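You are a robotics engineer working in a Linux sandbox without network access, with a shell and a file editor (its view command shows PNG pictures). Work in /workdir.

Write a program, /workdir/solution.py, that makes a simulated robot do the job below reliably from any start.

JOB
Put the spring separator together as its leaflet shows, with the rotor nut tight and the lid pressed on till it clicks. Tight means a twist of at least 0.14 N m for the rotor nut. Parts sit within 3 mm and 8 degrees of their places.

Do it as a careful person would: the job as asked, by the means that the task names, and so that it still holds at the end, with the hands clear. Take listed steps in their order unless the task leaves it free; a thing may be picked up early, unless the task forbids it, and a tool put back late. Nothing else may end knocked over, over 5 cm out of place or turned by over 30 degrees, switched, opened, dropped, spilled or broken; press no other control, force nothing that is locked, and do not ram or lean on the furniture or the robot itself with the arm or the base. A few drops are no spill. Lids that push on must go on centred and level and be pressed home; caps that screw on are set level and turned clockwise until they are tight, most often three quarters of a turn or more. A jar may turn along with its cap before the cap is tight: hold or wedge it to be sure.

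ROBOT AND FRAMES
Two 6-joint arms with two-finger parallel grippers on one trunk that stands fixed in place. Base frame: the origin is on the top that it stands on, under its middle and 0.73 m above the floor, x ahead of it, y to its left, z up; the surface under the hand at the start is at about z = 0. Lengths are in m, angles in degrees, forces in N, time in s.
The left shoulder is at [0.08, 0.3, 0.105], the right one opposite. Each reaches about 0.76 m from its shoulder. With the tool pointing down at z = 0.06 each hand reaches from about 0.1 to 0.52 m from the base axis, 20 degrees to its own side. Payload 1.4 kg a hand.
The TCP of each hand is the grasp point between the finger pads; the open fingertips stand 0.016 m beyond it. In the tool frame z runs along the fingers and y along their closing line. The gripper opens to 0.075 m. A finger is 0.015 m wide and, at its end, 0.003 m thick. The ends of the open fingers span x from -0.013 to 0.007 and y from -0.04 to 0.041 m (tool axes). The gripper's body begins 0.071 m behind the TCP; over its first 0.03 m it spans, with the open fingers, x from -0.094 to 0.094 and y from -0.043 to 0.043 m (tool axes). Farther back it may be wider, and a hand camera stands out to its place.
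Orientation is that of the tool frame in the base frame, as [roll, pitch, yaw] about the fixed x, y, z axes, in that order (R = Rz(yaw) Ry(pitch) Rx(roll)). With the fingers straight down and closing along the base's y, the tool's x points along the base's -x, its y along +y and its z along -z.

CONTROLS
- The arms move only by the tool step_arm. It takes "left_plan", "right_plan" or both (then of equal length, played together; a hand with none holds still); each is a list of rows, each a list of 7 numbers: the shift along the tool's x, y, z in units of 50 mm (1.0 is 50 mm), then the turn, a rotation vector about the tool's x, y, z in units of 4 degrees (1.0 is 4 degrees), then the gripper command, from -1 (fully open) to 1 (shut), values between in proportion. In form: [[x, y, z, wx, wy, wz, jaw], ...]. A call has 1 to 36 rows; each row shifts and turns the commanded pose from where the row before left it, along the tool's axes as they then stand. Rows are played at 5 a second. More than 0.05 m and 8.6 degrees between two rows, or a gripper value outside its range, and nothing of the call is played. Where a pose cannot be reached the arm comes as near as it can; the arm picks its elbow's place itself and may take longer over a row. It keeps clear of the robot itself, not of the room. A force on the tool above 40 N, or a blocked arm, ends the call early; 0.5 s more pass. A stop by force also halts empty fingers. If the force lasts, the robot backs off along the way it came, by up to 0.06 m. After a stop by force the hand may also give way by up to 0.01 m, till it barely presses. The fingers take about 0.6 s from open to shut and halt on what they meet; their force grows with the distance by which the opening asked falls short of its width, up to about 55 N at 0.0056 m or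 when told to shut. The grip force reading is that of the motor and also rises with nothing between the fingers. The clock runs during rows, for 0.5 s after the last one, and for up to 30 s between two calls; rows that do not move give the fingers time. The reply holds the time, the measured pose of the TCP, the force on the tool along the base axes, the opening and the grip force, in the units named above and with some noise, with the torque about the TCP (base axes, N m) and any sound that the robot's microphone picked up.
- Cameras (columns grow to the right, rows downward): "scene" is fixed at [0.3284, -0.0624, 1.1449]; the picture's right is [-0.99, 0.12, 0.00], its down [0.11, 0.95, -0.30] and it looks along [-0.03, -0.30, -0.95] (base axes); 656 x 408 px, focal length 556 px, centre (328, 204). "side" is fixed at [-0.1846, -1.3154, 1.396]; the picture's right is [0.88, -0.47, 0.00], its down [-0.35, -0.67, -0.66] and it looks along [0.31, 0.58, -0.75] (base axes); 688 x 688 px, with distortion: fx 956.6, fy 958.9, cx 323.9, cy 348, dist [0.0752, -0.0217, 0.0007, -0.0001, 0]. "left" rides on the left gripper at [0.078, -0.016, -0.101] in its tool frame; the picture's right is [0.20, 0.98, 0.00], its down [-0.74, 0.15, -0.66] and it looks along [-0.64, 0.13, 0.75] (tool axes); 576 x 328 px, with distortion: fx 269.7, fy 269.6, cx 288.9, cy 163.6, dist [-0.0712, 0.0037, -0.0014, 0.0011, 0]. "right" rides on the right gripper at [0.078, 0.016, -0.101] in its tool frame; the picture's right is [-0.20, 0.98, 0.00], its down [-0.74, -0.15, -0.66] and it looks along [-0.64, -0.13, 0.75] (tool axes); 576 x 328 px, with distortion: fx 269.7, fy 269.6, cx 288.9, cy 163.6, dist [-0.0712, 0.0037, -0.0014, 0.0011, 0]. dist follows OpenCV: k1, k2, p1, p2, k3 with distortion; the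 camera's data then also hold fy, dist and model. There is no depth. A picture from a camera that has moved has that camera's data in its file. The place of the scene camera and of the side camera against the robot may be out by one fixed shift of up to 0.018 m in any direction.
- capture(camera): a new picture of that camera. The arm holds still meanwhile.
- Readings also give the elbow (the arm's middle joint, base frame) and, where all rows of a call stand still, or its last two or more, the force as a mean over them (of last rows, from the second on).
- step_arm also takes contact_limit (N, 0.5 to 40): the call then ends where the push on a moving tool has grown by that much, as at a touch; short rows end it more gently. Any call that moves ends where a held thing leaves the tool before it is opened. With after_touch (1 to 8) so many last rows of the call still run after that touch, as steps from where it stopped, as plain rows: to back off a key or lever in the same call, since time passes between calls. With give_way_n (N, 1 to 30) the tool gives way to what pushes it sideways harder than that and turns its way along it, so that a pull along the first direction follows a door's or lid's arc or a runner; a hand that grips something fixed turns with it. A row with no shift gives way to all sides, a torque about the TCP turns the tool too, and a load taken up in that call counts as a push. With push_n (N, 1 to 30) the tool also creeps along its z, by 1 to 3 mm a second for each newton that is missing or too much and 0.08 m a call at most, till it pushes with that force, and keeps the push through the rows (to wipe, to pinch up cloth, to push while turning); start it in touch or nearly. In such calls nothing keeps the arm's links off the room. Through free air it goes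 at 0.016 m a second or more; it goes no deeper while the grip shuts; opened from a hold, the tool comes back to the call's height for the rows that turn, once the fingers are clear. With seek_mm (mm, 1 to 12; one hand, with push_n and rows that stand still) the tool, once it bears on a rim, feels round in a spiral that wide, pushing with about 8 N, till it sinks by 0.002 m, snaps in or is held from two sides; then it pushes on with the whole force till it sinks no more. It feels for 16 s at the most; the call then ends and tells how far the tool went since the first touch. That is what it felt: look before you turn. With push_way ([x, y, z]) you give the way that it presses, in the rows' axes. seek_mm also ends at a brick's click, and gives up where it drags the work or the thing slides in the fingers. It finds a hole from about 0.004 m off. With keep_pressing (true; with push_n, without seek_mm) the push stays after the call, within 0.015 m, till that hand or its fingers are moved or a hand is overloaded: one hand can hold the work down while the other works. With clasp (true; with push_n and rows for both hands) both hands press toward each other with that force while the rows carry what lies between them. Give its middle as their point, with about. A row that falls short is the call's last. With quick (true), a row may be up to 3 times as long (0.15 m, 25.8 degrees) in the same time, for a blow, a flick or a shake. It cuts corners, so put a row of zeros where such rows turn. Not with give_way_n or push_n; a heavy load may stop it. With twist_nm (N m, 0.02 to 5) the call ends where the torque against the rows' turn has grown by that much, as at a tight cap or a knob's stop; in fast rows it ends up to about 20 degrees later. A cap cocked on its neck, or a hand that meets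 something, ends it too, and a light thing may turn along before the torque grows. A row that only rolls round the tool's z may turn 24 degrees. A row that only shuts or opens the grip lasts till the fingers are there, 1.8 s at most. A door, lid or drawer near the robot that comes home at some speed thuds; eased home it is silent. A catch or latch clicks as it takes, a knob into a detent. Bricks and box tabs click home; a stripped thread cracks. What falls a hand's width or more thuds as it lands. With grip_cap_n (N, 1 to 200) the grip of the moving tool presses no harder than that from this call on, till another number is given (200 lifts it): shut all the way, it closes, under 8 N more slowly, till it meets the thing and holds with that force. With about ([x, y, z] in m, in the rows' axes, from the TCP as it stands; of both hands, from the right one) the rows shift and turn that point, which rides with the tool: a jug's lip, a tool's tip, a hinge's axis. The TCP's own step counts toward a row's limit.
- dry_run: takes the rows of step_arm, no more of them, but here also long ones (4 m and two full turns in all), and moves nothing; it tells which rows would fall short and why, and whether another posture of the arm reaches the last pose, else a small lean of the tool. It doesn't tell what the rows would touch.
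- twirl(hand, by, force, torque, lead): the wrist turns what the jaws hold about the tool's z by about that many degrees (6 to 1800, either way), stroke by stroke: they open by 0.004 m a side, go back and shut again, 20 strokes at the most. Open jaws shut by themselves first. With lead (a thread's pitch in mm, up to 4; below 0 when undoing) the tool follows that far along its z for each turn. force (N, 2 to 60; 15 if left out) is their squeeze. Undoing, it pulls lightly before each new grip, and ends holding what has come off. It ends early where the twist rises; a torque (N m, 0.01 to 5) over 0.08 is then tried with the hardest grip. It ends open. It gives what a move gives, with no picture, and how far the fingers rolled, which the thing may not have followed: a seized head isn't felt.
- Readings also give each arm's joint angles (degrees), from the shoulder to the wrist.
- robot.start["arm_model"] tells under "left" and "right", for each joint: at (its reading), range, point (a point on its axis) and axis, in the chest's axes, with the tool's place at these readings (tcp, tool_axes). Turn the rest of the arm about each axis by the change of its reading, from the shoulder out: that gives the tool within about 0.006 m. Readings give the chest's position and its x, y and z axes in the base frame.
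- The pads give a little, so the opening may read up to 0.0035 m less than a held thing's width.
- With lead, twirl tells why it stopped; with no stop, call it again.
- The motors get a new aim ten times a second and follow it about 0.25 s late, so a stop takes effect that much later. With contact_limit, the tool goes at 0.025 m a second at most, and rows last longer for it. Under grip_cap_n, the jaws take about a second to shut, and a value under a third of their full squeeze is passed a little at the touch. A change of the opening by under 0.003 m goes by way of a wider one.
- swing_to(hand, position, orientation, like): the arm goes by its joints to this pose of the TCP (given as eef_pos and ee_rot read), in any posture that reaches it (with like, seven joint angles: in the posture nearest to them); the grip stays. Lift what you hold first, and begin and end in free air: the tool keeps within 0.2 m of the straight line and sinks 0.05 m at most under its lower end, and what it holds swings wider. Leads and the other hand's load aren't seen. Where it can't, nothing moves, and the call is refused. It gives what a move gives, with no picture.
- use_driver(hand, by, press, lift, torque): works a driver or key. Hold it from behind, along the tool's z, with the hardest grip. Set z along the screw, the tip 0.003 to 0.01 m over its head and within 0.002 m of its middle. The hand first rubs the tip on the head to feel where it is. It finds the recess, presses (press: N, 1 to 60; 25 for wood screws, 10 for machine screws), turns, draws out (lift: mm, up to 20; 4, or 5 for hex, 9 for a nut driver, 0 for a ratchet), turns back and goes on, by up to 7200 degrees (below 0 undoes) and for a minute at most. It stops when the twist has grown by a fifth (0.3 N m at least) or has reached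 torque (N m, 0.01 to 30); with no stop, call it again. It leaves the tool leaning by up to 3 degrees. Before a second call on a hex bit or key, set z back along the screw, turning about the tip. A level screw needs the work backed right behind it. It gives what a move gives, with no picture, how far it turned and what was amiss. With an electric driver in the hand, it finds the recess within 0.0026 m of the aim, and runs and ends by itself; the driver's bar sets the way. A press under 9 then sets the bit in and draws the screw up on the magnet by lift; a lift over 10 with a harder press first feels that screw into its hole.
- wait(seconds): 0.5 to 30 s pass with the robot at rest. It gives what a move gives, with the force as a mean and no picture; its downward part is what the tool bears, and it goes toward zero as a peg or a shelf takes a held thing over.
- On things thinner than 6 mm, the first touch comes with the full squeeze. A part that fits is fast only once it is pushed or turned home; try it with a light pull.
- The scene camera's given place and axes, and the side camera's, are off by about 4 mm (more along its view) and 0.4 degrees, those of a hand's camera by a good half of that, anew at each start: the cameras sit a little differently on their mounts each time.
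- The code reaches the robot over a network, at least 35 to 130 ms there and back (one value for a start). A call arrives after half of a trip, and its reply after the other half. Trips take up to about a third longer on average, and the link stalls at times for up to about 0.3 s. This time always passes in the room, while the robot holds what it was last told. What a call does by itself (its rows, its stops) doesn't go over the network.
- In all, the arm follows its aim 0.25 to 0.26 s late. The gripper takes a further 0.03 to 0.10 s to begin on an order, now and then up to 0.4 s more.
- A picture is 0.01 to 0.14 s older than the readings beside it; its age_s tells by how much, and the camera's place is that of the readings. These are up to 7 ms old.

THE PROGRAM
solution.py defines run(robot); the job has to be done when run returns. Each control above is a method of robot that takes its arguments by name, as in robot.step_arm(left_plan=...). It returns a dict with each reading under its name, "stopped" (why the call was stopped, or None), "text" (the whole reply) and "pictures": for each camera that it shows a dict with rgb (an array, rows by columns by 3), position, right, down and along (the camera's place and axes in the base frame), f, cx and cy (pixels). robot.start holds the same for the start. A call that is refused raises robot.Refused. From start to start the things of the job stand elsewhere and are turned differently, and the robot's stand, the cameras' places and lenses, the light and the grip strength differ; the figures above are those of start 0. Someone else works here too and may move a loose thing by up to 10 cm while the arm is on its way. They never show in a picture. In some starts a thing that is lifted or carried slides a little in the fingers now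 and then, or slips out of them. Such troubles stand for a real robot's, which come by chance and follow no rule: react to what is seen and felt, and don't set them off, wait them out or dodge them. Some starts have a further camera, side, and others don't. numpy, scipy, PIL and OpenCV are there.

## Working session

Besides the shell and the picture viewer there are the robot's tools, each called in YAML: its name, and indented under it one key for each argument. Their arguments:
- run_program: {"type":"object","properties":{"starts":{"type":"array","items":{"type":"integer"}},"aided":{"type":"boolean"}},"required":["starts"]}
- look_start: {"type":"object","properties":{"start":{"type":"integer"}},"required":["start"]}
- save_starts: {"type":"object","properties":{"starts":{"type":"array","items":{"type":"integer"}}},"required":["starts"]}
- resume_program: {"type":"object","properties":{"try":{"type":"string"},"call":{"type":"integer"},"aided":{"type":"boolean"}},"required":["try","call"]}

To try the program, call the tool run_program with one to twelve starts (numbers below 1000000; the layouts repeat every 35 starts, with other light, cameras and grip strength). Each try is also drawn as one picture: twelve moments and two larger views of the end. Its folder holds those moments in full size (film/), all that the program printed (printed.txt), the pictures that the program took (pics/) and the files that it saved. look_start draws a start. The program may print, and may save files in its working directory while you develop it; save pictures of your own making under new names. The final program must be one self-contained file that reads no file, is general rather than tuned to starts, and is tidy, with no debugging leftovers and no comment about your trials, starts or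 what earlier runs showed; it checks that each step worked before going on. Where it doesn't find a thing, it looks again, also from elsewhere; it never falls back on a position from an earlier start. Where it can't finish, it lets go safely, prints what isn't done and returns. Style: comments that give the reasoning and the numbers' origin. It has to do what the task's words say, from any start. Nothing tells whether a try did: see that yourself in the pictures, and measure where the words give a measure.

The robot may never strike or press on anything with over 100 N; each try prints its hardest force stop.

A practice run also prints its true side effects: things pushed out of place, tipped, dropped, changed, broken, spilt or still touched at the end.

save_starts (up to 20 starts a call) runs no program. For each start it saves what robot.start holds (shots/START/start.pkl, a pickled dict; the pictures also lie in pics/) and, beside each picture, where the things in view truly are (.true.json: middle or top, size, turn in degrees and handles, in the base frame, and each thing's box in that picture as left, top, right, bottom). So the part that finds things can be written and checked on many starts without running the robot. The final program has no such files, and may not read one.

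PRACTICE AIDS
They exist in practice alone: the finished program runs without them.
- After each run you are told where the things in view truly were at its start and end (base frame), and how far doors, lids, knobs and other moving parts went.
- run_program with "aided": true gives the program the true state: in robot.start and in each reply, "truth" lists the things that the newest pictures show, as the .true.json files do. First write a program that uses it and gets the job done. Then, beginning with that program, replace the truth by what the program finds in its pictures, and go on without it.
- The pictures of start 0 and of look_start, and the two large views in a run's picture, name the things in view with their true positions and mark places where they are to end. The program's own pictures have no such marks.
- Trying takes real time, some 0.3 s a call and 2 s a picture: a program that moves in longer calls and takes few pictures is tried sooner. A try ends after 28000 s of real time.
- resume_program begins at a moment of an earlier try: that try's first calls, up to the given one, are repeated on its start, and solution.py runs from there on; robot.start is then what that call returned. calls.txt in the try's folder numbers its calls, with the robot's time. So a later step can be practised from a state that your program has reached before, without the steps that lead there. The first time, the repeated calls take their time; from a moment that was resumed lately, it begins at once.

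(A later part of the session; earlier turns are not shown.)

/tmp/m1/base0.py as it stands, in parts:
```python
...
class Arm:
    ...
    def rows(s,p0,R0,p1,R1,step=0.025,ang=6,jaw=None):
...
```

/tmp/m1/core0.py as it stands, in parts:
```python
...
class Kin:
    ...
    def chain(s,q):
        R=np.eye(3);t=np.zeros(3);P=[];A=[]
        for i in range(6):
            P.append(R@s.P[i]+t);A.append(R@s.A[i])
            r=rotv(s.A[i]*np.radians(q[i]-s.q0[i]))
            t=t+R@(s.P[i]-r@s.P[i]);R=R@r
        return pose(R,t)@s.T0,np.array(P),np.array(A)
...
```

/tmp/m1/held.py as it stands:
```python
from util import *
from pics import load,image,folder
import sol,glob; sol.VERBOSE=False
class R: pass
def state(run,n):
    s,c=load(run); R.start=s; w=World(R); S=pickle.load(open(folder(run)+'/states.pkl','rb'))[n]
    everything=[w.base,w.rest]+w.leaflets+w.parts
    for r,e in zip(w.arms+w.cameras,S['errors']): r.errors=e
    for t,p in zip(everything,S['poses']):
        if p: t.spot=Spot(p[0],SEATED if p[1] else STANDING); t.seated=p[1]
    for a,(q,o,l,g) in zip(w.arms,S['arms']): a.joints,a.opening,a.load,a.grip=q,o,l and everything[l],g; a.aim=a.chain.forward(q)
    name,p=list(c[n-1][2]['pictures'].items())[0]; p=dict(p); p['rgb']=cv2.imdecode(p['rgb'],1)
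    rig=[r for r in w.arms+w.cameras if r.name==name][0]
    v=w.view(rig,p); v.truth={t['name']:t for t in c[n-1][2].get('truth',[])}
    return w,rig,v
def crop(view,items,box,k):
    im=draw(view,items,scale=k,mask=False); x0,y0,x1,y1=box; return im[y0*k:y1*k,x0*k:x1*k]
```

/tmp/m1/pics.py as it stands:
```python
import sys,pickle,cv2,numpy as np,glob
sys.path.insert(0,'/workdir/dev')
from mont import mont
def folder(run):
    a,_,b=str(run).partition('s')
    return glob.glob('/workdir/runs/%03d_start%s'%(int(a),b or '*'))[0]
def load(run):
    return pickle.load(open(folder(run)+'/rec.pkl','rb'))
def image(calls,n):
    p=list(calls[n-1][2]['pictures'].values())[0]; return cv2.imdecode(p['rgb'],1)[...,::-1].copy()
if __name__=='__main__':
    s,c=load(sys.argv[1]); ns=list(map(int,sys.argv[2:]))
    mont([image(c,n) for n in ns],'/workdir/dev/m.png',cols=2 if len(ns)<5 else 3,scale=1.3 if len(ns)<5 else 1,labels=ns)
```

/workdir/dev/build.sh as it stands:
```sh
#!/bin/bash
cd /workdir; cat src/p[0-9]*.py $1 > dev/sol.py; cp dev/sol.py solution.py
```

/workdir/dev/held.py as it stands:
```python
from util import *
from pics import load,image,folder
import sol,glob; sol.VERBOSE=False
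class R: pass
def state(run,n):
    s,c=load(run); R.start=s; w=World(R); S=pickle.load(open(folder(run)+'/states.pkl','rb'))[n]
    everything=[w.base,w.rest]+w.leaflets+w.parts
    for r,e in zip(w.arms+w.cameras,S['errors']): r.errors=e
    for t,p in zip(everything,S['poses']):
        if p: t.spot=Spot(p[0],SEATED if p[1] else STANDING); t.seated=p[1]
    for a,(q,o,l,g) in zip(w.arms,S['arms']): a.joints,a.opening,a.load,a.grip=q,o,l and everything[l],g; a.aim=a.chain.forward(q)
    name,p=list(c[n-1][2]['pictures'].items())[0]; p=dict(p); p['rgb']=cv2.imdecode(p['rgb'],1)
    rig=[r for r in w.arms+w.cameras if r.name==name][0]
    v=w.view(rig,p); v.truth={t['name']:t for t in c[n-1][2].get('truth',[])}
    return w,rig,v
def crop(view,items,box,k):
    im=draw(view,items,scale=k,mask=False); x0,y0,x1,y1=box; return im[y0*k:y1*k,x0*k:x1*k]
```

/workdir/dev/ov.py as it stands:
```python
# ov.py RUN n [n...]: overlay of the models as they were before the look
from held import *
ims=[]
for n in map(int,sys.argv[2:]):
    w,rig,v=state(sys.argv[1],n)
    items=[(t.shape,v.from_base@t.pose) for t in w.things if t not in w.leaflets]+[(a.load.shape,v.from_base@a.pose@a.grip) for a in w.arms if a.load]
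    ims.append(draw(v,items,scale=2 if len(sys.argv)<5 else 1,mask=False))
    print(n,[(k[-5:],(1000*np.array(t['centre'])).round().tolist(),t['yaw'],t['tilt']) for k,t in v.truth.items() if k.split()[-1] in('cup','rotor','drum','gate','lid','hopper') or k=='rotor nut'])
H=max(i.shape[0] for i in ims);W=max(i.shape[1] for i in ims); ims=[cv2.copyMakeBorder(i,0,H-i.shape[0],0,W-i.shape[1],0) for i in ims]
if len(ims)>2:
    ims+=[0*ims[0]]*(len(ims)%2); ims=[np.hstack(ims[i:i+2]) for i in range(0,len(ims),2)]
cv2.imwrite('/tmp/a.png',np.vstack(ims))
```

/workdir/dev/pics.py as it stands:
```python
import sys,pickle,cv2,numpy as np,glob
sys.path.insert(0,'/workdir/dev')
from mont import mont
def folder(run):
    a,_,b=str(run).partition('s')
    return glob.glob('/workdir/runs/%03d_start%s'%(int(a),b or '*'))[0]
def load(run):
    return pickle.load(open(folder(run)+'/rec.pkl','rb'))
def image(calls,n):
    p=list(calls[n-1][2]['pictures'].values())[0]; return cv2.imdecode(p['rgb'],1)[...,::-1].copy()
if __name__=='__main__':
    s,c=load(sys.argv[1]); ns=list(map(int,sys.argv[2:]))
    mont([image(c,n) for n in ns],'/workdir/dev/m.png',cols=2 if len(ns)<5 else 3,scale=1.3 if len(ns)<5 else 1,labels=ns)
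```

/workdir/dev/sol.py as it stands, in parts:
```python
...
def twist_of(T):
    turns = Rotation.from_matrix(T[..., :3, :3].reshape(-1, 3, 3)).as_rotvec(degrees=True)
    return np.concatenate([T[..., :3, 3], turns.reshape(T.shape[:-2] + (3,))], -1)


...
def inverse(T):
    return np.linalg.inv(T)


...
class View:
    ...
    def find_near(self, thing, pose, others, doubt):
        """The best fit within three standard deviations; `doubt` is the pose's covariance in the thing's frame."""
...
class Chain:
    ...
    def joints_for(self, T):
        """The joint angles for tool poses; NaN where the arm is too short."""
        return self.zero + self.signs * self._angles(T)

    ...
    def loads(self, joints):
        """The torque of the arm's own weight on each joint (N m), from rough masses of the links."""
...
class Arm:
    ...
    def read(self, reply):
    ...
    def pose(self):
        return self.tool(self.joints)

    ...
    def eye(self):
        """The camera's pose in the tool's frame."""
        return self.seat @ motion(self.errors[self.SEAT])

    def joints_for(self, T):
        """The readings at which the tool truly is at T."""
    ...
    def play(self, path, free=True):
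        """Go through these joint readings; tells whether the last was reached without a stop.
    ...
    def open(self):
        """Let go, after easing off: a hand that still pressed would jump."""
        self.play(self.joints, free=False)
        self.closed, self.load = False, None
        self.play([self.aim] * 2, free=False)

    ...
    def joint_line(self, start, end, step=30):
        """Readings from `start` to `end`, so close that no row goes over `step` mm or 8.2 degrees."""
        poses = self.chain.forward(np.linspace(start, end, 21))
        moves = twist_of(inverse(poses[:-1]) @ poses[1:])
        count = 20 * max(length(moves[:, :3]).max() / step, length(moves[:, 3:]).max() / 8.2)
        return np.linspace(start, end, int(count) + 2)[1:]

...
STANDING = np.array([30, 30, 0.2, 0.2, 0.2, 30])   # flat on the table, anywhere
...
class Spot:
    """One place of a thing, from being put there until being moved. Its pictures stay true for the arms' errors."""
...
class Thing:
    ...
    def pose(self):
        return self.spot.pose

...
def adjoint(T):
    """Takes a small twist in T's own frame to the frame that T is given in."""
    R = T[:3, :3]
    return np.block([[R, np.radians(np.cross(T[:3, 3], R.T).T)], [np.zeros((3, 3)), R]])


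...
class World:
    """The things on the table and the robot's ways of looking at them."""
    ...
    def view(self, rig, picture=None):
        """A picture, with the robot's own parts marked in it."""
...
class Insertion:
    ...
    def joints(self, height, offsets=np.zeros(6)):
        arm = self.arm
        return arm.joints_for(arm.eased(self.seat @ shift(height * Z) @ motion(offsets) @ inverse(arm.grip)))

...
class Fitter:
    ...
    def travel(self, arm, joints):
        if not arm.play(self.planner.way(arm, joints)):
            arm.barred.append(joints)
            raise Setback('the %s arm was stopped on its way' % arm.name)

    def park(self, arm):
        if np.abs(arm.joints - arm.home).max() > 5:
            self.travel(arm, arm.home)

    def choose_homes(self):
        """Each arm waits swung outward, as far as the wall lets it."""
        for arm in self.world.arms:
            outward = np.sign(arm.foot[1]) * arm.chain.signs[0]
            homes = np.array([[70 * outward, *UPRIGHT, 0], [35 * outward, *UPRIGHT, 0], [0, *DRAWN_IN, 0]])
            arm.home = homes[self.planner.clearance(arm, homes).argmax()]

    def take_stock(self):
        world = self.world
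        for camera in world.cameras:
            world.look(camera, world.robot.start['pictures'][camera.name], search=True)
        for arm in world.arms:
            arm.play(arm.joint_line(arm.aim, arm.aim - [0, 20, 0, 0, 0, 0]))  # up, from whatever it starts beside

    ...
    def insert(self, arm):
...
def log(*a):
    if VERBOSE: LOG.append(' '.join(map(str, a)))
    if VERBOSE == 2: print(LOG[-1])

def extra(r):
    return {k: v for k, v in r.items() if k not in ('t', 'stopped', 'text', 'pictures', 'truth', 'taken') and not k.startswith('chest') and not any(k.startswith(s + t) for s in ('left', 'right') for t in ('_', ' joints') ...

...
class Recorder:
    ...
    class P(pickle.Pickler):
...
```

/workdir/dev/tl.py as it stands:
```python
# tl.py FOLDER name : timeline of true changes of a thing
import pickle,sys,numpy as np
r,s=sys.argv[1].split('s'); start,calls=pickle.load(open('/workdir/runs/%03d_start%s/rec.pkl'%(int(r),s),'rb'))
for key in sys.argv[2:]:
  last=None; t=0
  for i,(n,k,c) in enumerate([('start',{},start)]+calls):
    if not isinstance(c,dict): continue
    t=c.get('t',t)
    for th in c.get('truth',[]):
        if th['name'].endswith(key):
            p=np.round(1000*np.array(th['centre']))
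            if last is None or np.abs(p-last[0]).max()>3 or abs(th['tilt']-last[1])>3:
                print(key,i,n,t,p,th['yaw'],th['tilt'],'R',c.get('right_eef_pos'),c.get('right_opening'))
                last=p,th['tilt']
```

```bash
cd /workdir/dev && sed -n '14,50p' ../runs/024_start42/log.txt | grep -v "^way\|CKPT" | sed 's/  */ /g' | cut -c1-110; python3 - <<'E'
import pickle,numpy as np
np.set_printoptions(linewidth=200,suppress=True,precision=1)
S=pickle.load(open('/workdir/runs/024_start42/states.pkl','rb'))
for n in sorted(S)[:11]+sorted(S)[20:60:12]: print(n,S[n]['errors'][0][:12],S[n]['errors'][0][18:],S[n]['poses'][0] and S[n]['poses'][0][0][:2,3])
E
export OMP_NUM_THREADS=1; python3 ov.py 24s42 4 6 8 10 >/dev/null
```

```text
search side base [0.55 0.14 0.13 0.11] [ 354. -380. -0.]
search side gate rest [0.51] [ 246. -451. 0.]
[5]
look right base 0.55 rest 0.60 h cup 0.61 rotor 0.52 drum 0.60
[7]
look right base 0.54 rest 0.55 h cup 0.73 drum 0.60 gate 0.48
[9]
look right base 0.60 h cup 0.58 rotor 0.61 drum 0.51 gate 0.59 lid 0.68
[11]
 track base share 0.71 merit 0.55 chi 139.0
 track catch cup share 1.00 merit 0.77 chi 47.5
look right h cup 0.77 lid 0.63
[13]
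 track base share 0.94 merit 0.20 chi 159.5
 track gate rest share 0.55 merit 0.21 chi 16.1
 track chute gate share 1.00 merit 0.19 chi 53.8
 track lid share 0.37 merit 0.23 chi 34.9
look right 
[15]
 track base share 0.85 merit 0.11 chi 755.2
 track gate rest share 0.80 merit 0.24 chi 76.9
 track rotor share 0.49 merit 0.09 chi 24.0
 track lid share 0.56 merit 0.12 chi 32.4
look right 
[17]
 track base share 0.99 merit 0.28 chi 57.6
 track gate rest share 0.56 merit 0.33 chi 32.4
 track lid share 0.69 merit 0.48 chi 43.2
0 [0. 0. 0. 0. 0. 0. 0. 0. 0. 0. 0. 0.] [0. 0. 0. 0. 0. 0.] None
5 [0. 0. 0. 0. 0. 0. 0. 0. 0. 0. 0. 0.] [0. 0. 0. 0. 0. 0.] [ 354.5 -380.6]
7 [-4.3 -1.2 -0.8  0.  -0.3 -0.  -0.5 -0.5 -0.1 -3.9  0.1 -1.2] [ 0.5 -0.2 -1.1 -0.  -0.  -0.1] [ 360.3 -378.8]
9 [-5.3  1.1 -4.   1.1 -0.1  0.   0.7 -0.3 -1.5 -2.5  2.4 -0.9] [ 0.4 -2.2 -2.1 -0.9 -0.9 -0.9] [ 359.5 -382.7]
11 [-3.7  1.3 -4.   0.4 -0.8  0.   0.2 -0.2 -1.  -3.   2.3 -1. ] [ 0.4 -4.4 -3.7 -1.6 -0.4 -0.5] [ 356.9 -384. ]
13 [-2.4 -0.6 -8.4  0.1 -1.4  0.   0.5 -0.4 -1.8 -3.2  1.1 -0.7] [-2.  -4.9 -8.4 -0.3 -0.4 -0.2] [ 356.7 -385.3]
15 [-2.4 -0.6 -8.4  0.1 -1.4  0.   0.5 -0.4 -1.8 -3.2  1.1 -0.7] [-2.  -4.9 -8.4 -0.3 -0.4 -0.2] [ 356.7 -385.3]
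17 [-2.4 -0.6 -8.4  0.1 -1.4  0.   0.5 -0.4 -1.8 -3.2  1.1 -0.7] [-2.  -4.9 -8.4 -0.3 -0.4 -0.2] [ 356.7 -385.3]
19 [-2.3 -0.9 -8.5 -0.1 -1.4  0.   0.5 -0.4 -1.8 -3.2  1.  -0.6] [-1.8 -5.  -8.4 -0.3 -0.3 -0.1] [ 356.8 -385.5]
21 [-2.8  0.  -5.4  0.3 -1.4  0.   0.7  0.6 -2.2 -3.6  1.1 -0.5] [-1.3 -4.3 -3.5 -0.1 -0.2 -0.1] [ 362.8 -383.4]
32 [-7.  -1.9 -3.   0.2 -1.1  0.   0.6  0.5 -1.3 -4.6  1.1 -0.5] [-3.1 -3.4 -3.5  0.1 -0.1  0.2] [ 361.2 -385.9]
82 [-9.5 -9.5  2.9  0.3 -0.5  0.   0.2 -0.1  0.9 -5.9  0.8 -0.4] [-2.2 -2.7 -3.3  0.2 -0.2  0. ] [ 359.7 -394.8]
280 [-6.6 -9.2  2.5  0.4 -0.4 -0.  -0.2 -0.6  1.7 -5.9  0.7 -0.6] [-1.9 -2.9 -4.3  0.  -0.2 -0. ] [ 360.5 -395.1]
321 [-6.1 -8.6  1.9  0.4 -0.6 -0.  -0.3 -0.6  1.6 -5.9  0.8 -0.6] [-2.  -3.  -4.3  0.  -0.2 -0. ] [ 360.4 -395.3]
354 [-6.  -8.6  1.6  0.4 -0.6 -0.  -0.3 -0.6  1.6 -5.9  0.8 -0.6] [-2.  -2.8 -4.4  0.  -0.2 -0. ] [ 360.4 -395.3]Traceback (most recent call last):
  File "/workdir/dev/ov.py", line 5, in <module>
    w,rig,v=state(sys.argv[1],n)
            ~~~~~^^^^^^^^^^^^^^^
  File "/workdir/dev/held.py", line 6, in state
    s,c=load(run); R.start=s; w=World(R); S=pickle.load(open(folder(run)+'/states.pkl','rb'))[n]
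                                            ~~~~~~~~~~~~~~~~~~~~~~~~~~~~~~~~~~~~~~~~~~~~~~~~~^^^
KeyError: 4
```

View /tmp/a.png

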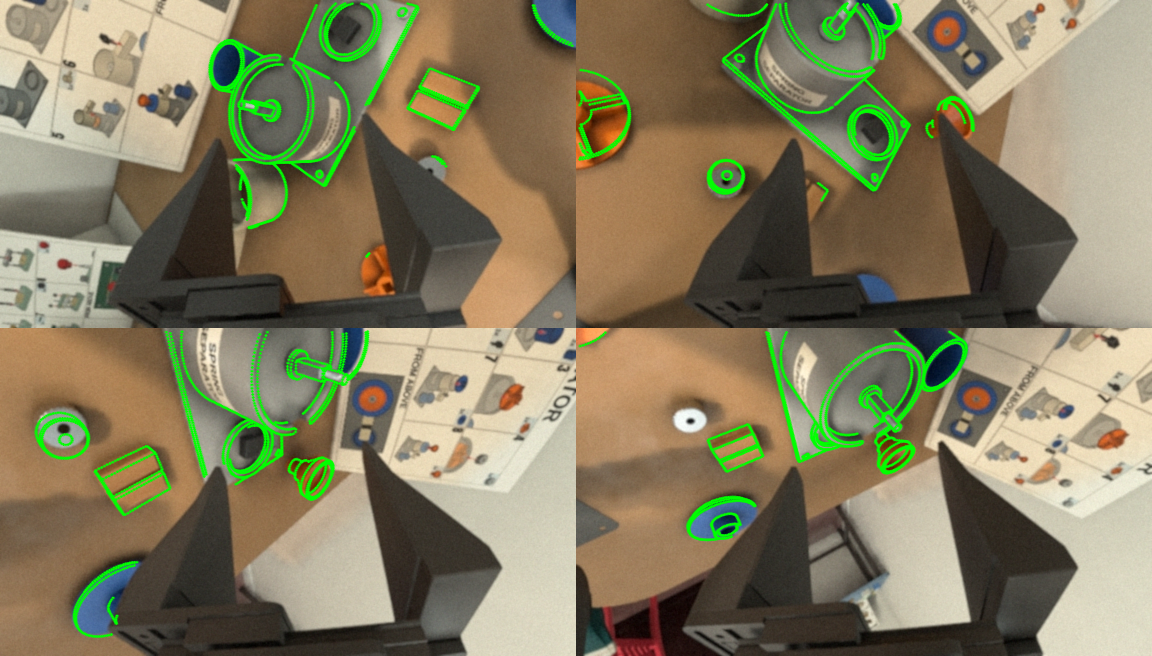

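```bash
cd /workdir/dev && export OMP_NUM_THREADS=1 OPENBLAS_NUM_THREADS=1 && cat > t33.py <<'E'
# residual of early hand views against the late error estimate
from held import *
import pics
run=sys.argv[1]; s,c=load(run); S=pickle.load(open(folder(run)+'/states.pkl','rb'))
R.start=s; w=World(R); late=S[[n for n in sorted(S) if n>int(sys.argv[2])][0]]
for r,e in zip(w.arms+w.cameras,late['errors']): r.errors=e
w.base.spot=Spot(late['poses'][0][0],STANDING); arm=w.arms[0]
for n in sorted(S)[1:int(sys.argv[3])]:
    name,p=list(c[n-1][2]['pictures'].items())[0]
    if name!='right': continue
    p=dict(p); p['rgb']=cv2.imdecode(p['rgb'],1)
    for a,(q,o,l,g) in zip(w.arms,S[n]['arms']): a.joints,a.opening=q,o
    v=w.view(arm,p); pose=v.from_base@w.base.pose; A=adjoint(inverse(pose))
    oth=[(t.shape,v.from_base@P[0]) for t,P in zip(w.parts,S[n]['poses'][4:]) if P]
    fits=[v.find_near(w.base,pose,oth,A@np.diag((k*np.array([2,2,2,.6,.6,.6]))**2)@A.T) for k in (0.5,1,2)]
    fits=[f for f in fits if f]
    if not fits: continue
    f=max(fits,key=lambda f:f.merit)
    Ttrue=w.base.pose@inverse(f.pose)@inverse(arm.eye); d=twist_of(inverse(arm.pose)@Ttrue)
    print(n,'m %.2f sh %.2f'%(f.merit,f.share),d.round(1),'q',arm.joints.round(),'ld',arm.chain.loads(arm.joints)[3:].round(2))
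E
python3 t33.py 24s42 300 16 | sed 's/  */ /g'; echo; python3 t33.py 24s53 20 11 | sed 's/  */ /g'
```

```text
5 m 0.59 sh 0.67 [-0.5 0.3 0.9 -0.4 -0.2 -0.1] q [ -37. -27. 131. 50. 64. -108.] ld [0.79 0.18 0.01]
7 m 0.61 sh 0.86 [-0.5 -5.4 2.9 1.1 -0.4 -1.1] q [ 34. -46. 162. 34. 149. -81.] ld [ 0.73 -0.4 0.02]
9 m 0.64 sh 0.71 [-0.6 0. 0.5 -0.2 -0. -0.2] q [-31. 16. 83. 85. 71. -70.] ld [ 0.06 0.15 -0. ]
11 m 0.62 sh 0.75 [-0.4 -0.6 0.3 -0.1 0. 0.2] q [ -1. 2. 96. 75. 114. 20.] ld [ 0.32 -0.2 0.01]
13 m 0.59 sh 0.91 [-0.5 6.4 1.6 -1.4 -0.2 0.7] q [-79. -42. 159. 33. 31. 81.] ld [ 0.74 0.4 -0.02]
15 m 0.67 sh 0.80 [-0.8 -8.4 0.1 1.9 0.2 -0.8] q [-49. -2. 112. 67. 65. 93.] ld [ 0.24 0.25 -0. ]
17 m 0.61 sh 0.98 [ 1. -0.9 -0.1 -0.4 -0. -0.3] q [-35. -53. 146. 42. 82. 112.] ld [ 1.16 0.07 -0.02]
19 m 0.59 sh 0.43 [-0.2 0.1 -0.2 0.1 -0. 0.1] q [ -1. 25. 82. 71. 87. -11.] ld [ 0.21 0.02 -0. ]
21 m 0.62 sh 0.52 [ 0. 0.7 -0. 0. -0.1 -0. ] q [-2. 27. 79. 71. 89. 1.] ld [ 0.18 0.01 -0. ]
32 m 0.60 sh 0.49 [ 0.3 0.5 -0. 0. 0. -0. ] q [-2. 29. 77. 72. 89. -2.] ld [ 0.18 0.01 -0. ]
34 m 0.38 sh 0.60 [-0.1 -0.9 -0. -0. -0. 0.2] q [-31. 21. 86. 70. 89. 0.] ld [ 0.21 0.01 -0. ]
37 m 0.38 sh 0.62 [-0.5 -0.6 -0.2 -0. -0. 0.1] q [-30. 22. 89. 67. 90. 0.] ld [ 0.19 0.01 -0. ]
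52 m 0.56 sh 0.48 [-0.2 0.8 0. -0. -0.1 -0.1] q [-31. 21. 86. 71. 90. -0.] ld [ 0.18 0. -0. ]
54 m 0.40 sh 0.17 [ 0.1 -0.2 0.2 0. 0.1 0. ] q [ 40. -14. 131. 66. 104. 81.] ld [ 0.08 -0.1 0. ]
56 m 0.49 sh 0.17 [-0.5 0.9 0.7 -0.5 0.1 0.4] q [ 45. -26. 139. 71. 105. 82.] ld [ 0.07 -0.11 0. ]

8 m 0.40 sh 0.62 [ 0.1 0.2 0.2 -0.1 -0. 0.1] q [ -22. -32. 133. 54. 63. -111.] ld [0.75 0.2 0.01]
10 m 0.56 sh 0.71 [-0.1 -0.2 -0.1 0.1 0. 0.3] q [ 19. 10. 96. 82. 108. -76.] ld [-0.04 -0.19 -0. ]
12 m 0.43 sh 0.91 [ 0.5 0.1 -0.1 0.1 -0.1 -0. ] q [ 47. -38. 145. 57. 137. -75.] ld [ 0.51 -0.39 0.01]
14 m 0.48 sh 0.75 [ 0.3 -0.1 -0.2 -0. -0. -0.1] q [-30. -4. 102. 77. 66. 35.] ld [ 0.28 0.23 -0.01]
16 m 0.40 sh 0.88 [ 3.1 1.4 1. -0.4 -0. 1.5] q [-70. -40. 157. 50. 27. 62.] ld [ 0.4 0.47 -0.02]
18 m 0.37 sh 0.64 [-0.4 1. -1.7 -0.1 -0.2 -0.3] q [-21. -50. 149. 37. 77. 68.] ld [ 1.12 0.1 -0.02]
20 m 0.50 sh 0.77 [-0.3 -0.1 0.4 0.1 0.1 -0.1] q [ 22. -28. 125. 63. 120. 100.] ld [ 0.65 -0.22 -0.01]
22 m 0.49 sh 0.64 [-0.9 -0.8 -0.7 0.1 0. -0. ] q [-6. 32. 72. 79. 90. 73.] ld [0.07 0.03 0. ]
```

```bash
cd /workdir/dev && export OMP_NUM_THREADS=1 OPENBLAS_NUM_THREADS=1 && cat > /tmp/e.py <<'E'
import sys; sys.path.insert(0,'/workdir/dev')
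from held import *
run=sys.argv[1]; s,c=load(run); S=pickle.load(open(folder(run)+'/states.pkl','rb')); R.start=s; w=World(R); a=w.arms[0]
for n in (5,7,9,11,13,15,17,19):
    r=c[n-2][2]; a.read(r); p=c[n-1][2]['pictures']['right']; rows=np.array(c[n-2][1]['right_plan'])
    print(n,'age',p.get('age_s'),'dq',(S[n]['arms'][0][0]-a.joints).round(2),len(rows),'last row',rows[-1,:6].round(1),extra(r), np.array(r['right_joint angles']).round())
E
python3 /tmp/e.py 24s42 | sed 's/  */ /g'
```

```text
5 age 0.045 dq [ 0.09 -0.18 0.17 0.04 0.11 0.08] 11 last row [ 0.2 0.2 0.1 0.5 -0.1 -1.8] [ -37. -26. 0. 131. 50. 64. -108.]
7 age 0.025 dq [ 0.08 -0.07 0.24 -0.01 -0.05 -0.07] 11 last row [-0. -0.1 -0.2 1.5 1.2 -0.4] [ 34. -46. 0. 162. 34. 149. -81.]
9 age 0.033 dq [ 0.08 -0.13 0.07 -0.02 0.02 0.1 ] 15 last row [ 0.1 -0.2 -0.1 -0.6 -1.2 1.4] [-32. 16. 0. 83. 84. 71. -70.]
11 age 0.03 dq [-0.09 0.07 0.02 -0.11 0.05 0.01] 10 last row [-0. 0.1 -0.1 0.8 -0.8 1.6] [ -1. 2. 0. 96. 76. 114. 20.]
13 age 0.053 dq [-0.63 1.19 -0.22 0.1 -0.11 -0.95] 20 last row [-0.1 -0.1 -0. -1.3 1.3 0.6] [-78. -43. 0. 160. 33. 31. 82.]
15 age 0.052 dq [-0.29 0.19 -0.17 0.06 0.13 -0.35] 6 last row [ 0.1 0.2 0.2 1.4 -1.4 -0. ] [-49. -2. 0. 113. 67. 65. 93.]
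17 age 0.041 dq [-0.9 0.04 -0.07 0.19 -0.55 -0.7 ] 5 last row [ 0. -0.1 -0.1 -1.9 0.3 -0. ] [-34. -52. 0. 146. 41. 82. 113.]
19 age 0.032 dq [ 0.05 0.06 0.07 -0.12 -0.1 -0.02] 22 last row [ 0.1 -0. 0.5 -0.2 1. 0. ] [ -1. 25. 0. 82. 71. 88. -11.]
```

```bash
cd /workdir/dev && cat > exp6.py <<'E'

def main(robot, fitter=None):
    f = Fitter(robot); f.take_stock(); w = f.world; a = w.arms[0]
    f.choose_homes(); f.park(w.arms[1])
    A = np.array([-79, -42, 159, 33, 31, 81.]); B = np.array([-49, -2, 112, 67, 65, 93.])
    def shot(tag):
        w.view(a); log('SHOT', len(robot.calls), tag)
    f.travel(a, np.array([-1, 2, 96, 75, 114, 20.])); shot('11')
    f.travel(a, A); shot('A fast'); a.play([a.aim] * 5, free=False); shot('A waited')
    f.travel(a, B); shot('B fast'); a.play([a.aim] * 5, free=False); shot('B waited')
    for j in (3, 4):
        for d in (6, -6):
            a.play(np.linspace(B, B + d * np.eye(6)[j], 4)[1:]); a.play(np.linspace(B + d * np.eye(6)[j], B, 7)[1:]); shot('B slow from j%d %d' % (j + 1, d))
    for d in (-8, -4, 4, 8):
        a.play(a.joint_line(a.aim, B + d * np.eye(6)[3], 5)); shot('B j4 %+d' % d)
    for q in ([-49, -2, 112, 67, 90, 93], [-49, -2, 112, 67, 90, 40], [-49, -2, 112, 67, 65, 40], [-30, -2, 112, 67, 65, 93]):
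        a.play(a.joint_line(a.aim, np.array(q, float), 15)); shot(str(q))
E
./build.sh dev/exp6.py; cd /workdir; cp dev/sol.py /tmp/x.py; cat src/p[0-9]*.py > dev/sol.py; tail -3 solution.py
```

```text
        a.play(a.joint_line(a.aim, B + d * np.eye(6)[3], 5)); shot('B j4 %+d' % d)
    for q in ([-49, -2, 112, 67, 90, 93], [-49, -2, 112, 67, 90, 40], [-49, -2, 112, 67, 65, 40], [-30, -2, 112, 67, 65, 93]):
        a.play(a.joint_line(a.aim, np.array(q, float), 15)); shot(str(q))
```

run_program:
  starts: [42]
  aided: true

```text
start 42: the program ran to its end; ended at 54 s after 41 calls; force stops 0; side effects: none; picture: runs/025_start42/film.png
truly, at the start (base frame, m): catch cup middle [0.427, -0.311, 0.028], turned 81.0 degrees; orange rotor middle [0.205, -0.173, 0.013], turned 9.0 degrees; separator drum middle [0.381, -0.176, 0.031], turned 85.0 degrees; chute gate middle [0.291, -0.255, 0.006], turned 55.0 degrees; feed hopper middle [0.138, -0.543, 0.023], turned -27.0 degrees; rotor nut middle [0.466, -0.112, 0.007], turned -68.0 degrees; drum lid middle [0.351, -0.597, 0.014], turned 68.0 degrees; return spring middle [0.358, 0.338, 0.025], turned 90.0 degrees; press ram middle [0.448, 0.373, 0.045], turned -95.0 degrees; return spring middle [0.343, 0.408, 0.025], turned 160.0 degrees; brass die middle [0.243, 0.173, 0.008], turned -84.0 degrees; gate rest middle [0.238, -0.452, 0.007], turned 0.0 degrees; hand press leaflet middle [0.632, 0.188, 0.133], turned -90.0 degrees; spring separator leaflet middle [0.623, -0.456, 0.133], turned -92.0 degrees; thumb nut middle [0.373, 0.053, 0.007], turned 90.0 degrees; thumb nut middle [0.383, -0.017, 0.007], turned 90.0 degrees
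truly, at the end (base frame, m): catch cup middle [0.427, -0.311, 0.028], turned 81.0 degrees; orange rotor middle [0.205, -0.173, 0.013], turned 9.0 degrees; separator drum middle [0.381, -0.176, 0.031], turned 85.0 degrees; chute gate middle [0.291, -0.255, 0.006], turned 55.0 degrees; feed hopper middle [0.138, -0.543, 0.023], turned -27.0 degrees; rotor nut middle [0.466, -0.112, 0.007], turned -68.0 degrees; drum lid middle [0.351, -0.597, 0.014], turned 68.0 degrees; gate rest middle [0.238, -0.452, 0.007], turned 0.0 degrees; return spring middle [0.358, 0.338, 0.025], turned 90.0 degrees; brass die middle [0.243, 0.173, 0.008], turned -84.0 degrees; return spring middle [0.343, 0.408, 0.025], turned 160.0 degrees; press ram middle [0.448, 0.373, 0.045], turned -95.0 degrees; spring separator leaflet middle [0.623, -0.456, 0.133], turned -92.0 degrees; palm knob middle [0.283, 0.028, 0.015], turned 90.0 degrees; thumb nut middle [0.373, 0.053, 0.007], turned 90.0 degrees; thumb nut middle [0.383, -0.017, 0.007], turned 90.0 degrees
calls 41 real 67 cpu 10
```

```bash
cd /workdir/dev && export OMP_NUM_THREADS=1 OPENBLAS_NUM_THREADS=1 && cat > t34.py <<'E'
from held import *
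run=sys.argv[1]; s,c=load(run); S=pickle.load(open(folder(run)+'/states.pkl','rb')); L=pickle.load(open(folder(sys.argv[2])+'/states.pkl','rb'))
tags={int(l.split()[1]):' '.join(l.split()[2:]) for l in open(folder(run)+'/log.txt') if l.startswith('SHOT')}
R.start=s; w=World(R); late=L[[n for n in sorted(L) if n>300][0]]
for r,e in zip(w.arms+w.cameras,late['errors']): r.errors=e
w.base.spot=Spot(late['poses'][0][0],STANDING); arm=w.arms[0]
for n in tags:
    name,p=list(c[n-1][2]['pictures'].items())[0]
    p=dict(p); p['rgb']=cv2.imdecode(p['rgb'],1)
    for a,(q,o,l,g) in zip(w.arms,S[n]['arms']): a.joints,a.opening=q,o
    v=w.view(arm,p); pose=v.from_base@w.base.pose; A=adjoint(inverse(pose))
    oth=[(t.shape,v.from_base@P[0]) for t,P in zip(w.parts,S[n]['poses'][4:]) if P]
    f=max([v.find_near(w.base,pose,oth,A@np.diag((k*np.array([2,2,2,.6,.6,.6]))**2)@A.T) for k in (0.5,1,2)],key=lambda f:f.merit)
    Ttrue=w.base.pose@inverse(f.pose)@inverse(arm.eye); d=twist_of(inverse(arm.pose)@Ttrue)
    print(n,tags[n],'m %.2f'%f.merit,d.round(1),'dq',(arm.joints_for(Ttrue)-arm.joints).round(1),'ld',arm.chain.loads(arm.joints)[3:5].round(2))
E
python3 t34.py 25s42 24s42 | sed 's/  */ /g'
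```

```text
5 11 m 0.63 [-0.5 0.5 0.4 -0.1 -0. 0. ] dq [-0. 0.1 -0. -0.1 -0.1 -0.1] ld [ 0.32 -0.2 ]
7 A fast m 0.61 [ 0.4 2.2 1.8 -0.6 0.2 0.5] dq [ 0.7 -0.3 0.6 -2.3 0.1 2.4] ld [0.75 0.4 ]
9 A waited m 0.61 [ 1.3 1.4 1.3 -0.5 0.3 0.5] dq [ 0.7 -0.5 0.6 -1.8 0. 2.2] ld [0.74 0.4 ]
11 B fast m 0.65 [-0.6 -3.8 0.1 1. 0.2 -0.1] dq [-0.2 0.2 -0. 1. -0.2 -0.8] ld [0.2 0.25]
13 B waited m 0.67 [-0.8 0.2 0.4 0.2 0. 0.2] dq [-0.2 0.2 -0.1 0.1 -0.1 -0.1] ld [0.22 0.25]
16 B slow from j4 6 m 0.64 [-0.6 -0.2 0.3 0.2 0.1 0.1] dq [-0.1 0.2 -0.1 0.2 -0.1 -0.1] ld [0.23 0.24]
19 B slow from j4 -6 m 0.65 [-0. -0. 0.7 0.3 0.1 0.1] dq [ 0. 0.3 -0.1 0.1 -0.1 -0. ] ld [0.24 0.25]
22 B slow from j5 6 m 0.62 [-0.3 -0.3 0.7 0.3 0. 0.1] dq [-0. 0.3 -0.1 0.2 -0. -0.1] ld [0.25 0.24]
25 B slow from j5 -6 m 0.66 [-0.4 0.1 0.5 0.2 0.1 0.1] dq [-0.1 0.2 -0.1 0.1 -0.1 -0.1] ld [0.23 0.25]
27 B j4 -8 m 0.67 [ 0.1 -0.1 0.6 0.4 0. 0. ] dq [ 0. 0.3 -0.3 0.3 -0. -0.1] ld [0.43 0.24]
29 B j4 -4 m 0.65 [-0.8 0.2 0.6 0.2 0. 0.2] dq [-0.1 0.3 -0.1 0.1 -0.1 0. ] ld [0.34 0.24]
31 B j4 +4 m 0.67 [-0.1 -0.1 0.5 0.3 0.1 0. ] dq [-0. 0.3 -0.1 0.2 -0.1 -0.1] ld [0.14 0.25]
33 B j4 +8 m 0.67 [-0.7 0.2 0.1 0.1 0. 0.1] dq [-0.2 0.1 -0. 0. -0. -0.1] ld [0.03 0.25]
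35 [-49, -2, 112, 67, 90, 93] m 0.55 [-0.8 -0.2 0.5 0.1 -0.1 -0. ] dq [-0.1 0.1 0. 0. 0.1 -0.1] ld [0.24 0.02]
37 [-49, -2, 112, 67, 90, 40] m 0.63 [-0.6 -0.5 0.4 0.1 0.1 -0.1] dq [-0.1 0.2 -0.1 0. -0. -0.2] ld [0.22 0.02]
39 [-49, -2, 112, 67, 65, 40] m 0.59 [ 0.1 0.2 0.1 0.3 0.3 -0.1] dq [ 0.1 0.4 -0.4 0.4 0.1 -0.2] ld [0.23 0.23]
41 [-30, -2, 112, 67, 65, 93] m 0.57 [-1.1 0.3 0.4 0.1 -0.2 0.2] dq [-0.1 0.2 -0.1 0.1 0.2 0.1] ld [0.23 0.25]
```

```bash
cd /workdir && grep -B3 "stopped on its way" runs/024_start53/log.txt | cut -c1-260 | head -8; grep -B7 -m1 "gets no view" runs/024_start64/log.txt | cut -c1-150; python3 dev/tl.py 24s64 gate | tail -4 | cut -c1-110; cat dev/mock.py | head -70
```

```text
CKPT 82
way right 54 32 [np.int32(0), np.int32(14), np.int32(30), 1] 0.0
REPLY None {'right hand out of reach, approached as far as the arm can': 'row 3 (row 3: joint 4 at its end (1 is at the shoulder); short by 0.004 m and 0.0 degrees)'} open 53.400000000000006
SETBACK the right arm was stopped on its way
--
CKPT 152
way right 85 32 [np.int32(0), np.int32(14), np.int32(31), np.int32(9), 1] 0.0
REPLY None {'right hand out of reach, approached as far as the arm can': 'row 3 (row 3: joint 4 at its end (1 is at the shoulder); short by 0.007 m and 0.0 degrees)'} open 53.400000000000006
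look scene base 0.59  rest 0.49 h cup 0.54 drum 0.65 lid 0.82 opper 0.71
search scene chute gate [0.42 0.2  0.16] [ 139. -349.    6.]
[1031]
look side base 0.40  rest 0.54 h cup 0.60 drum 0.65 lid 0.54 opper 0.64
CKPT 1031
errand chute gate 118
ERRAND right chute gate [298.5 -40.    5.8] w 21.6 gap 37.6 down 0.97 t 1550.1
SETBACK the right hand gets no view of [ 131. -334.    6.]
gate 934 step_arm 1422.2 [ 348. -253.  139.] 90.0 5 R [0.3488, -0.2587, 0.1597] 0.0208
gate 1019 step_arm 1532.4 [349. -50.  60.] -5.0 95 R [0.3318, -0.054, 0.0688] 0.0208
gate 1021 step_arm 1534.9 [348. -49.  34.] -12.0 92 R [0.3309, -0.0516, 0.0446] 0.0208
gate 1026 step_arm 1539.9 [406. -42.  19.] -15.0 180 R [0.3331, -0.051, 0.0416] 0.0369
# kinematic mock: tests control flow and planner, with true places instead of vision
from util import *
import sol,types,traceback
class Refused(Exception): pass
class Mock:
    Refused=Refused
    def __init__(s,i):
        s.start=pickle.load(open(f'/workdir/shots/{i}/start.pkl','rb')); s.t=0; s.n=0; s.width=0
        s.state=dict(s.start); s.pose={k:frame(Rotation.from_euler('xyz',s.start[k+'_ee_rot'],degrees=True).as_matrix().T,s.start[k+'_eef_pos']) for k in('left','right')}
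    def step_arm(s,left_plan=None,right_plan=None,**o):
        k,rows=('left',left_plan) if left_plan else ('right',right_plan); s.n+=1
        for r in rows:
            r=np.array(r); assert length(r[:3])<=1 and length(r[3:6])<=2.15,r
            s.pose[k]=s.pose[k]@motion(r[:6]*[50,50,50,4,4,4])
        s.t+=0.2*len(rows)+0.6
        s.state.update({k+'_eef_pos':s.pose[k][:3,3]/1000,k+'_ee_rot':Rotation.from_matrix(s.pose[k][:3,:3]).as_euler('xyz',degrees=True),k+'_opening':max((1-r[6])/2*75,s.width if r[6]>.99 else 0)/1000,'t':round(s.t),'stopped':None,'heard':'click'})
        return {k:v for k,v in s.state.items() if k in('t','stopped','heard') or k.startswith(('left_','right_'))}
class Fits(dict):
    def get(s,k): return True
    def __missing__(s,k): return True
def go(i,verbose=False):
    sol.LOG.clear(); r=Mock(i); f=Fitter(r); w=f.world; T=true_things(i)
    for t in [w.base,w.rest]+w.parts: t.spot=Spot(true_place(T,t.name),STANDING); t.spot.seen_by=set(w.arms)
    for t,p in zip(w.leaflets,true_leaflets(T)): t.spot=Spot(p,STANDING)
    def look(rig,picture=None,search=False):
        for t in w.things: t.spot.seen_by.add(rig)
        return types.SimpleNamespace(fits=Fits())
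    w.look=look; w.follow_load=lambda v:True
    g=f.grasp
    def grasp(arm,part,hold): r.width=hold.grasp.width-1; g(arm,part,hold)
    f.grasp=grasp; count=[0]; st=sol.Insertion.stroke
    def stroke(s,a,b): st(s,a,b); count[0]+=a-b; s.arm.play(s.joints(2)); return count[0]>2000
    sol.Insertion.stroke=stroke; t0=time.time()
    try:
        for a in w.arms: a.play(a.joint_line(a.aim, a.aim - [0, 20, 0, 0, 0, 0]))
        sol.main(r,f)
    except Exception: print(traceback.format_exc()[-900:])
    sol.Insertion.stroke=st
    print(i,'calls',r.n,'t',r.t//1,'cpu %.0f'%(time.time()-t0),'|',' '.join(l.split()[2][:3]+l.split()[3][:3]+('L' if ' left ' in l else '')+('' if ' seat ' in l else '>') for l in sol.LOG if l.startswith('ERRAND')),'|',[l for l in sol.LOG if l.startswith('tighten ')],flush=True)
    if verbose: print('\n'.join(l[:200] for l in sol.LOG))
if __name__=='__main__':
    for i in sys.argv[1:]: go(int(i.rstrip('v')),i.endswith('v'))
```

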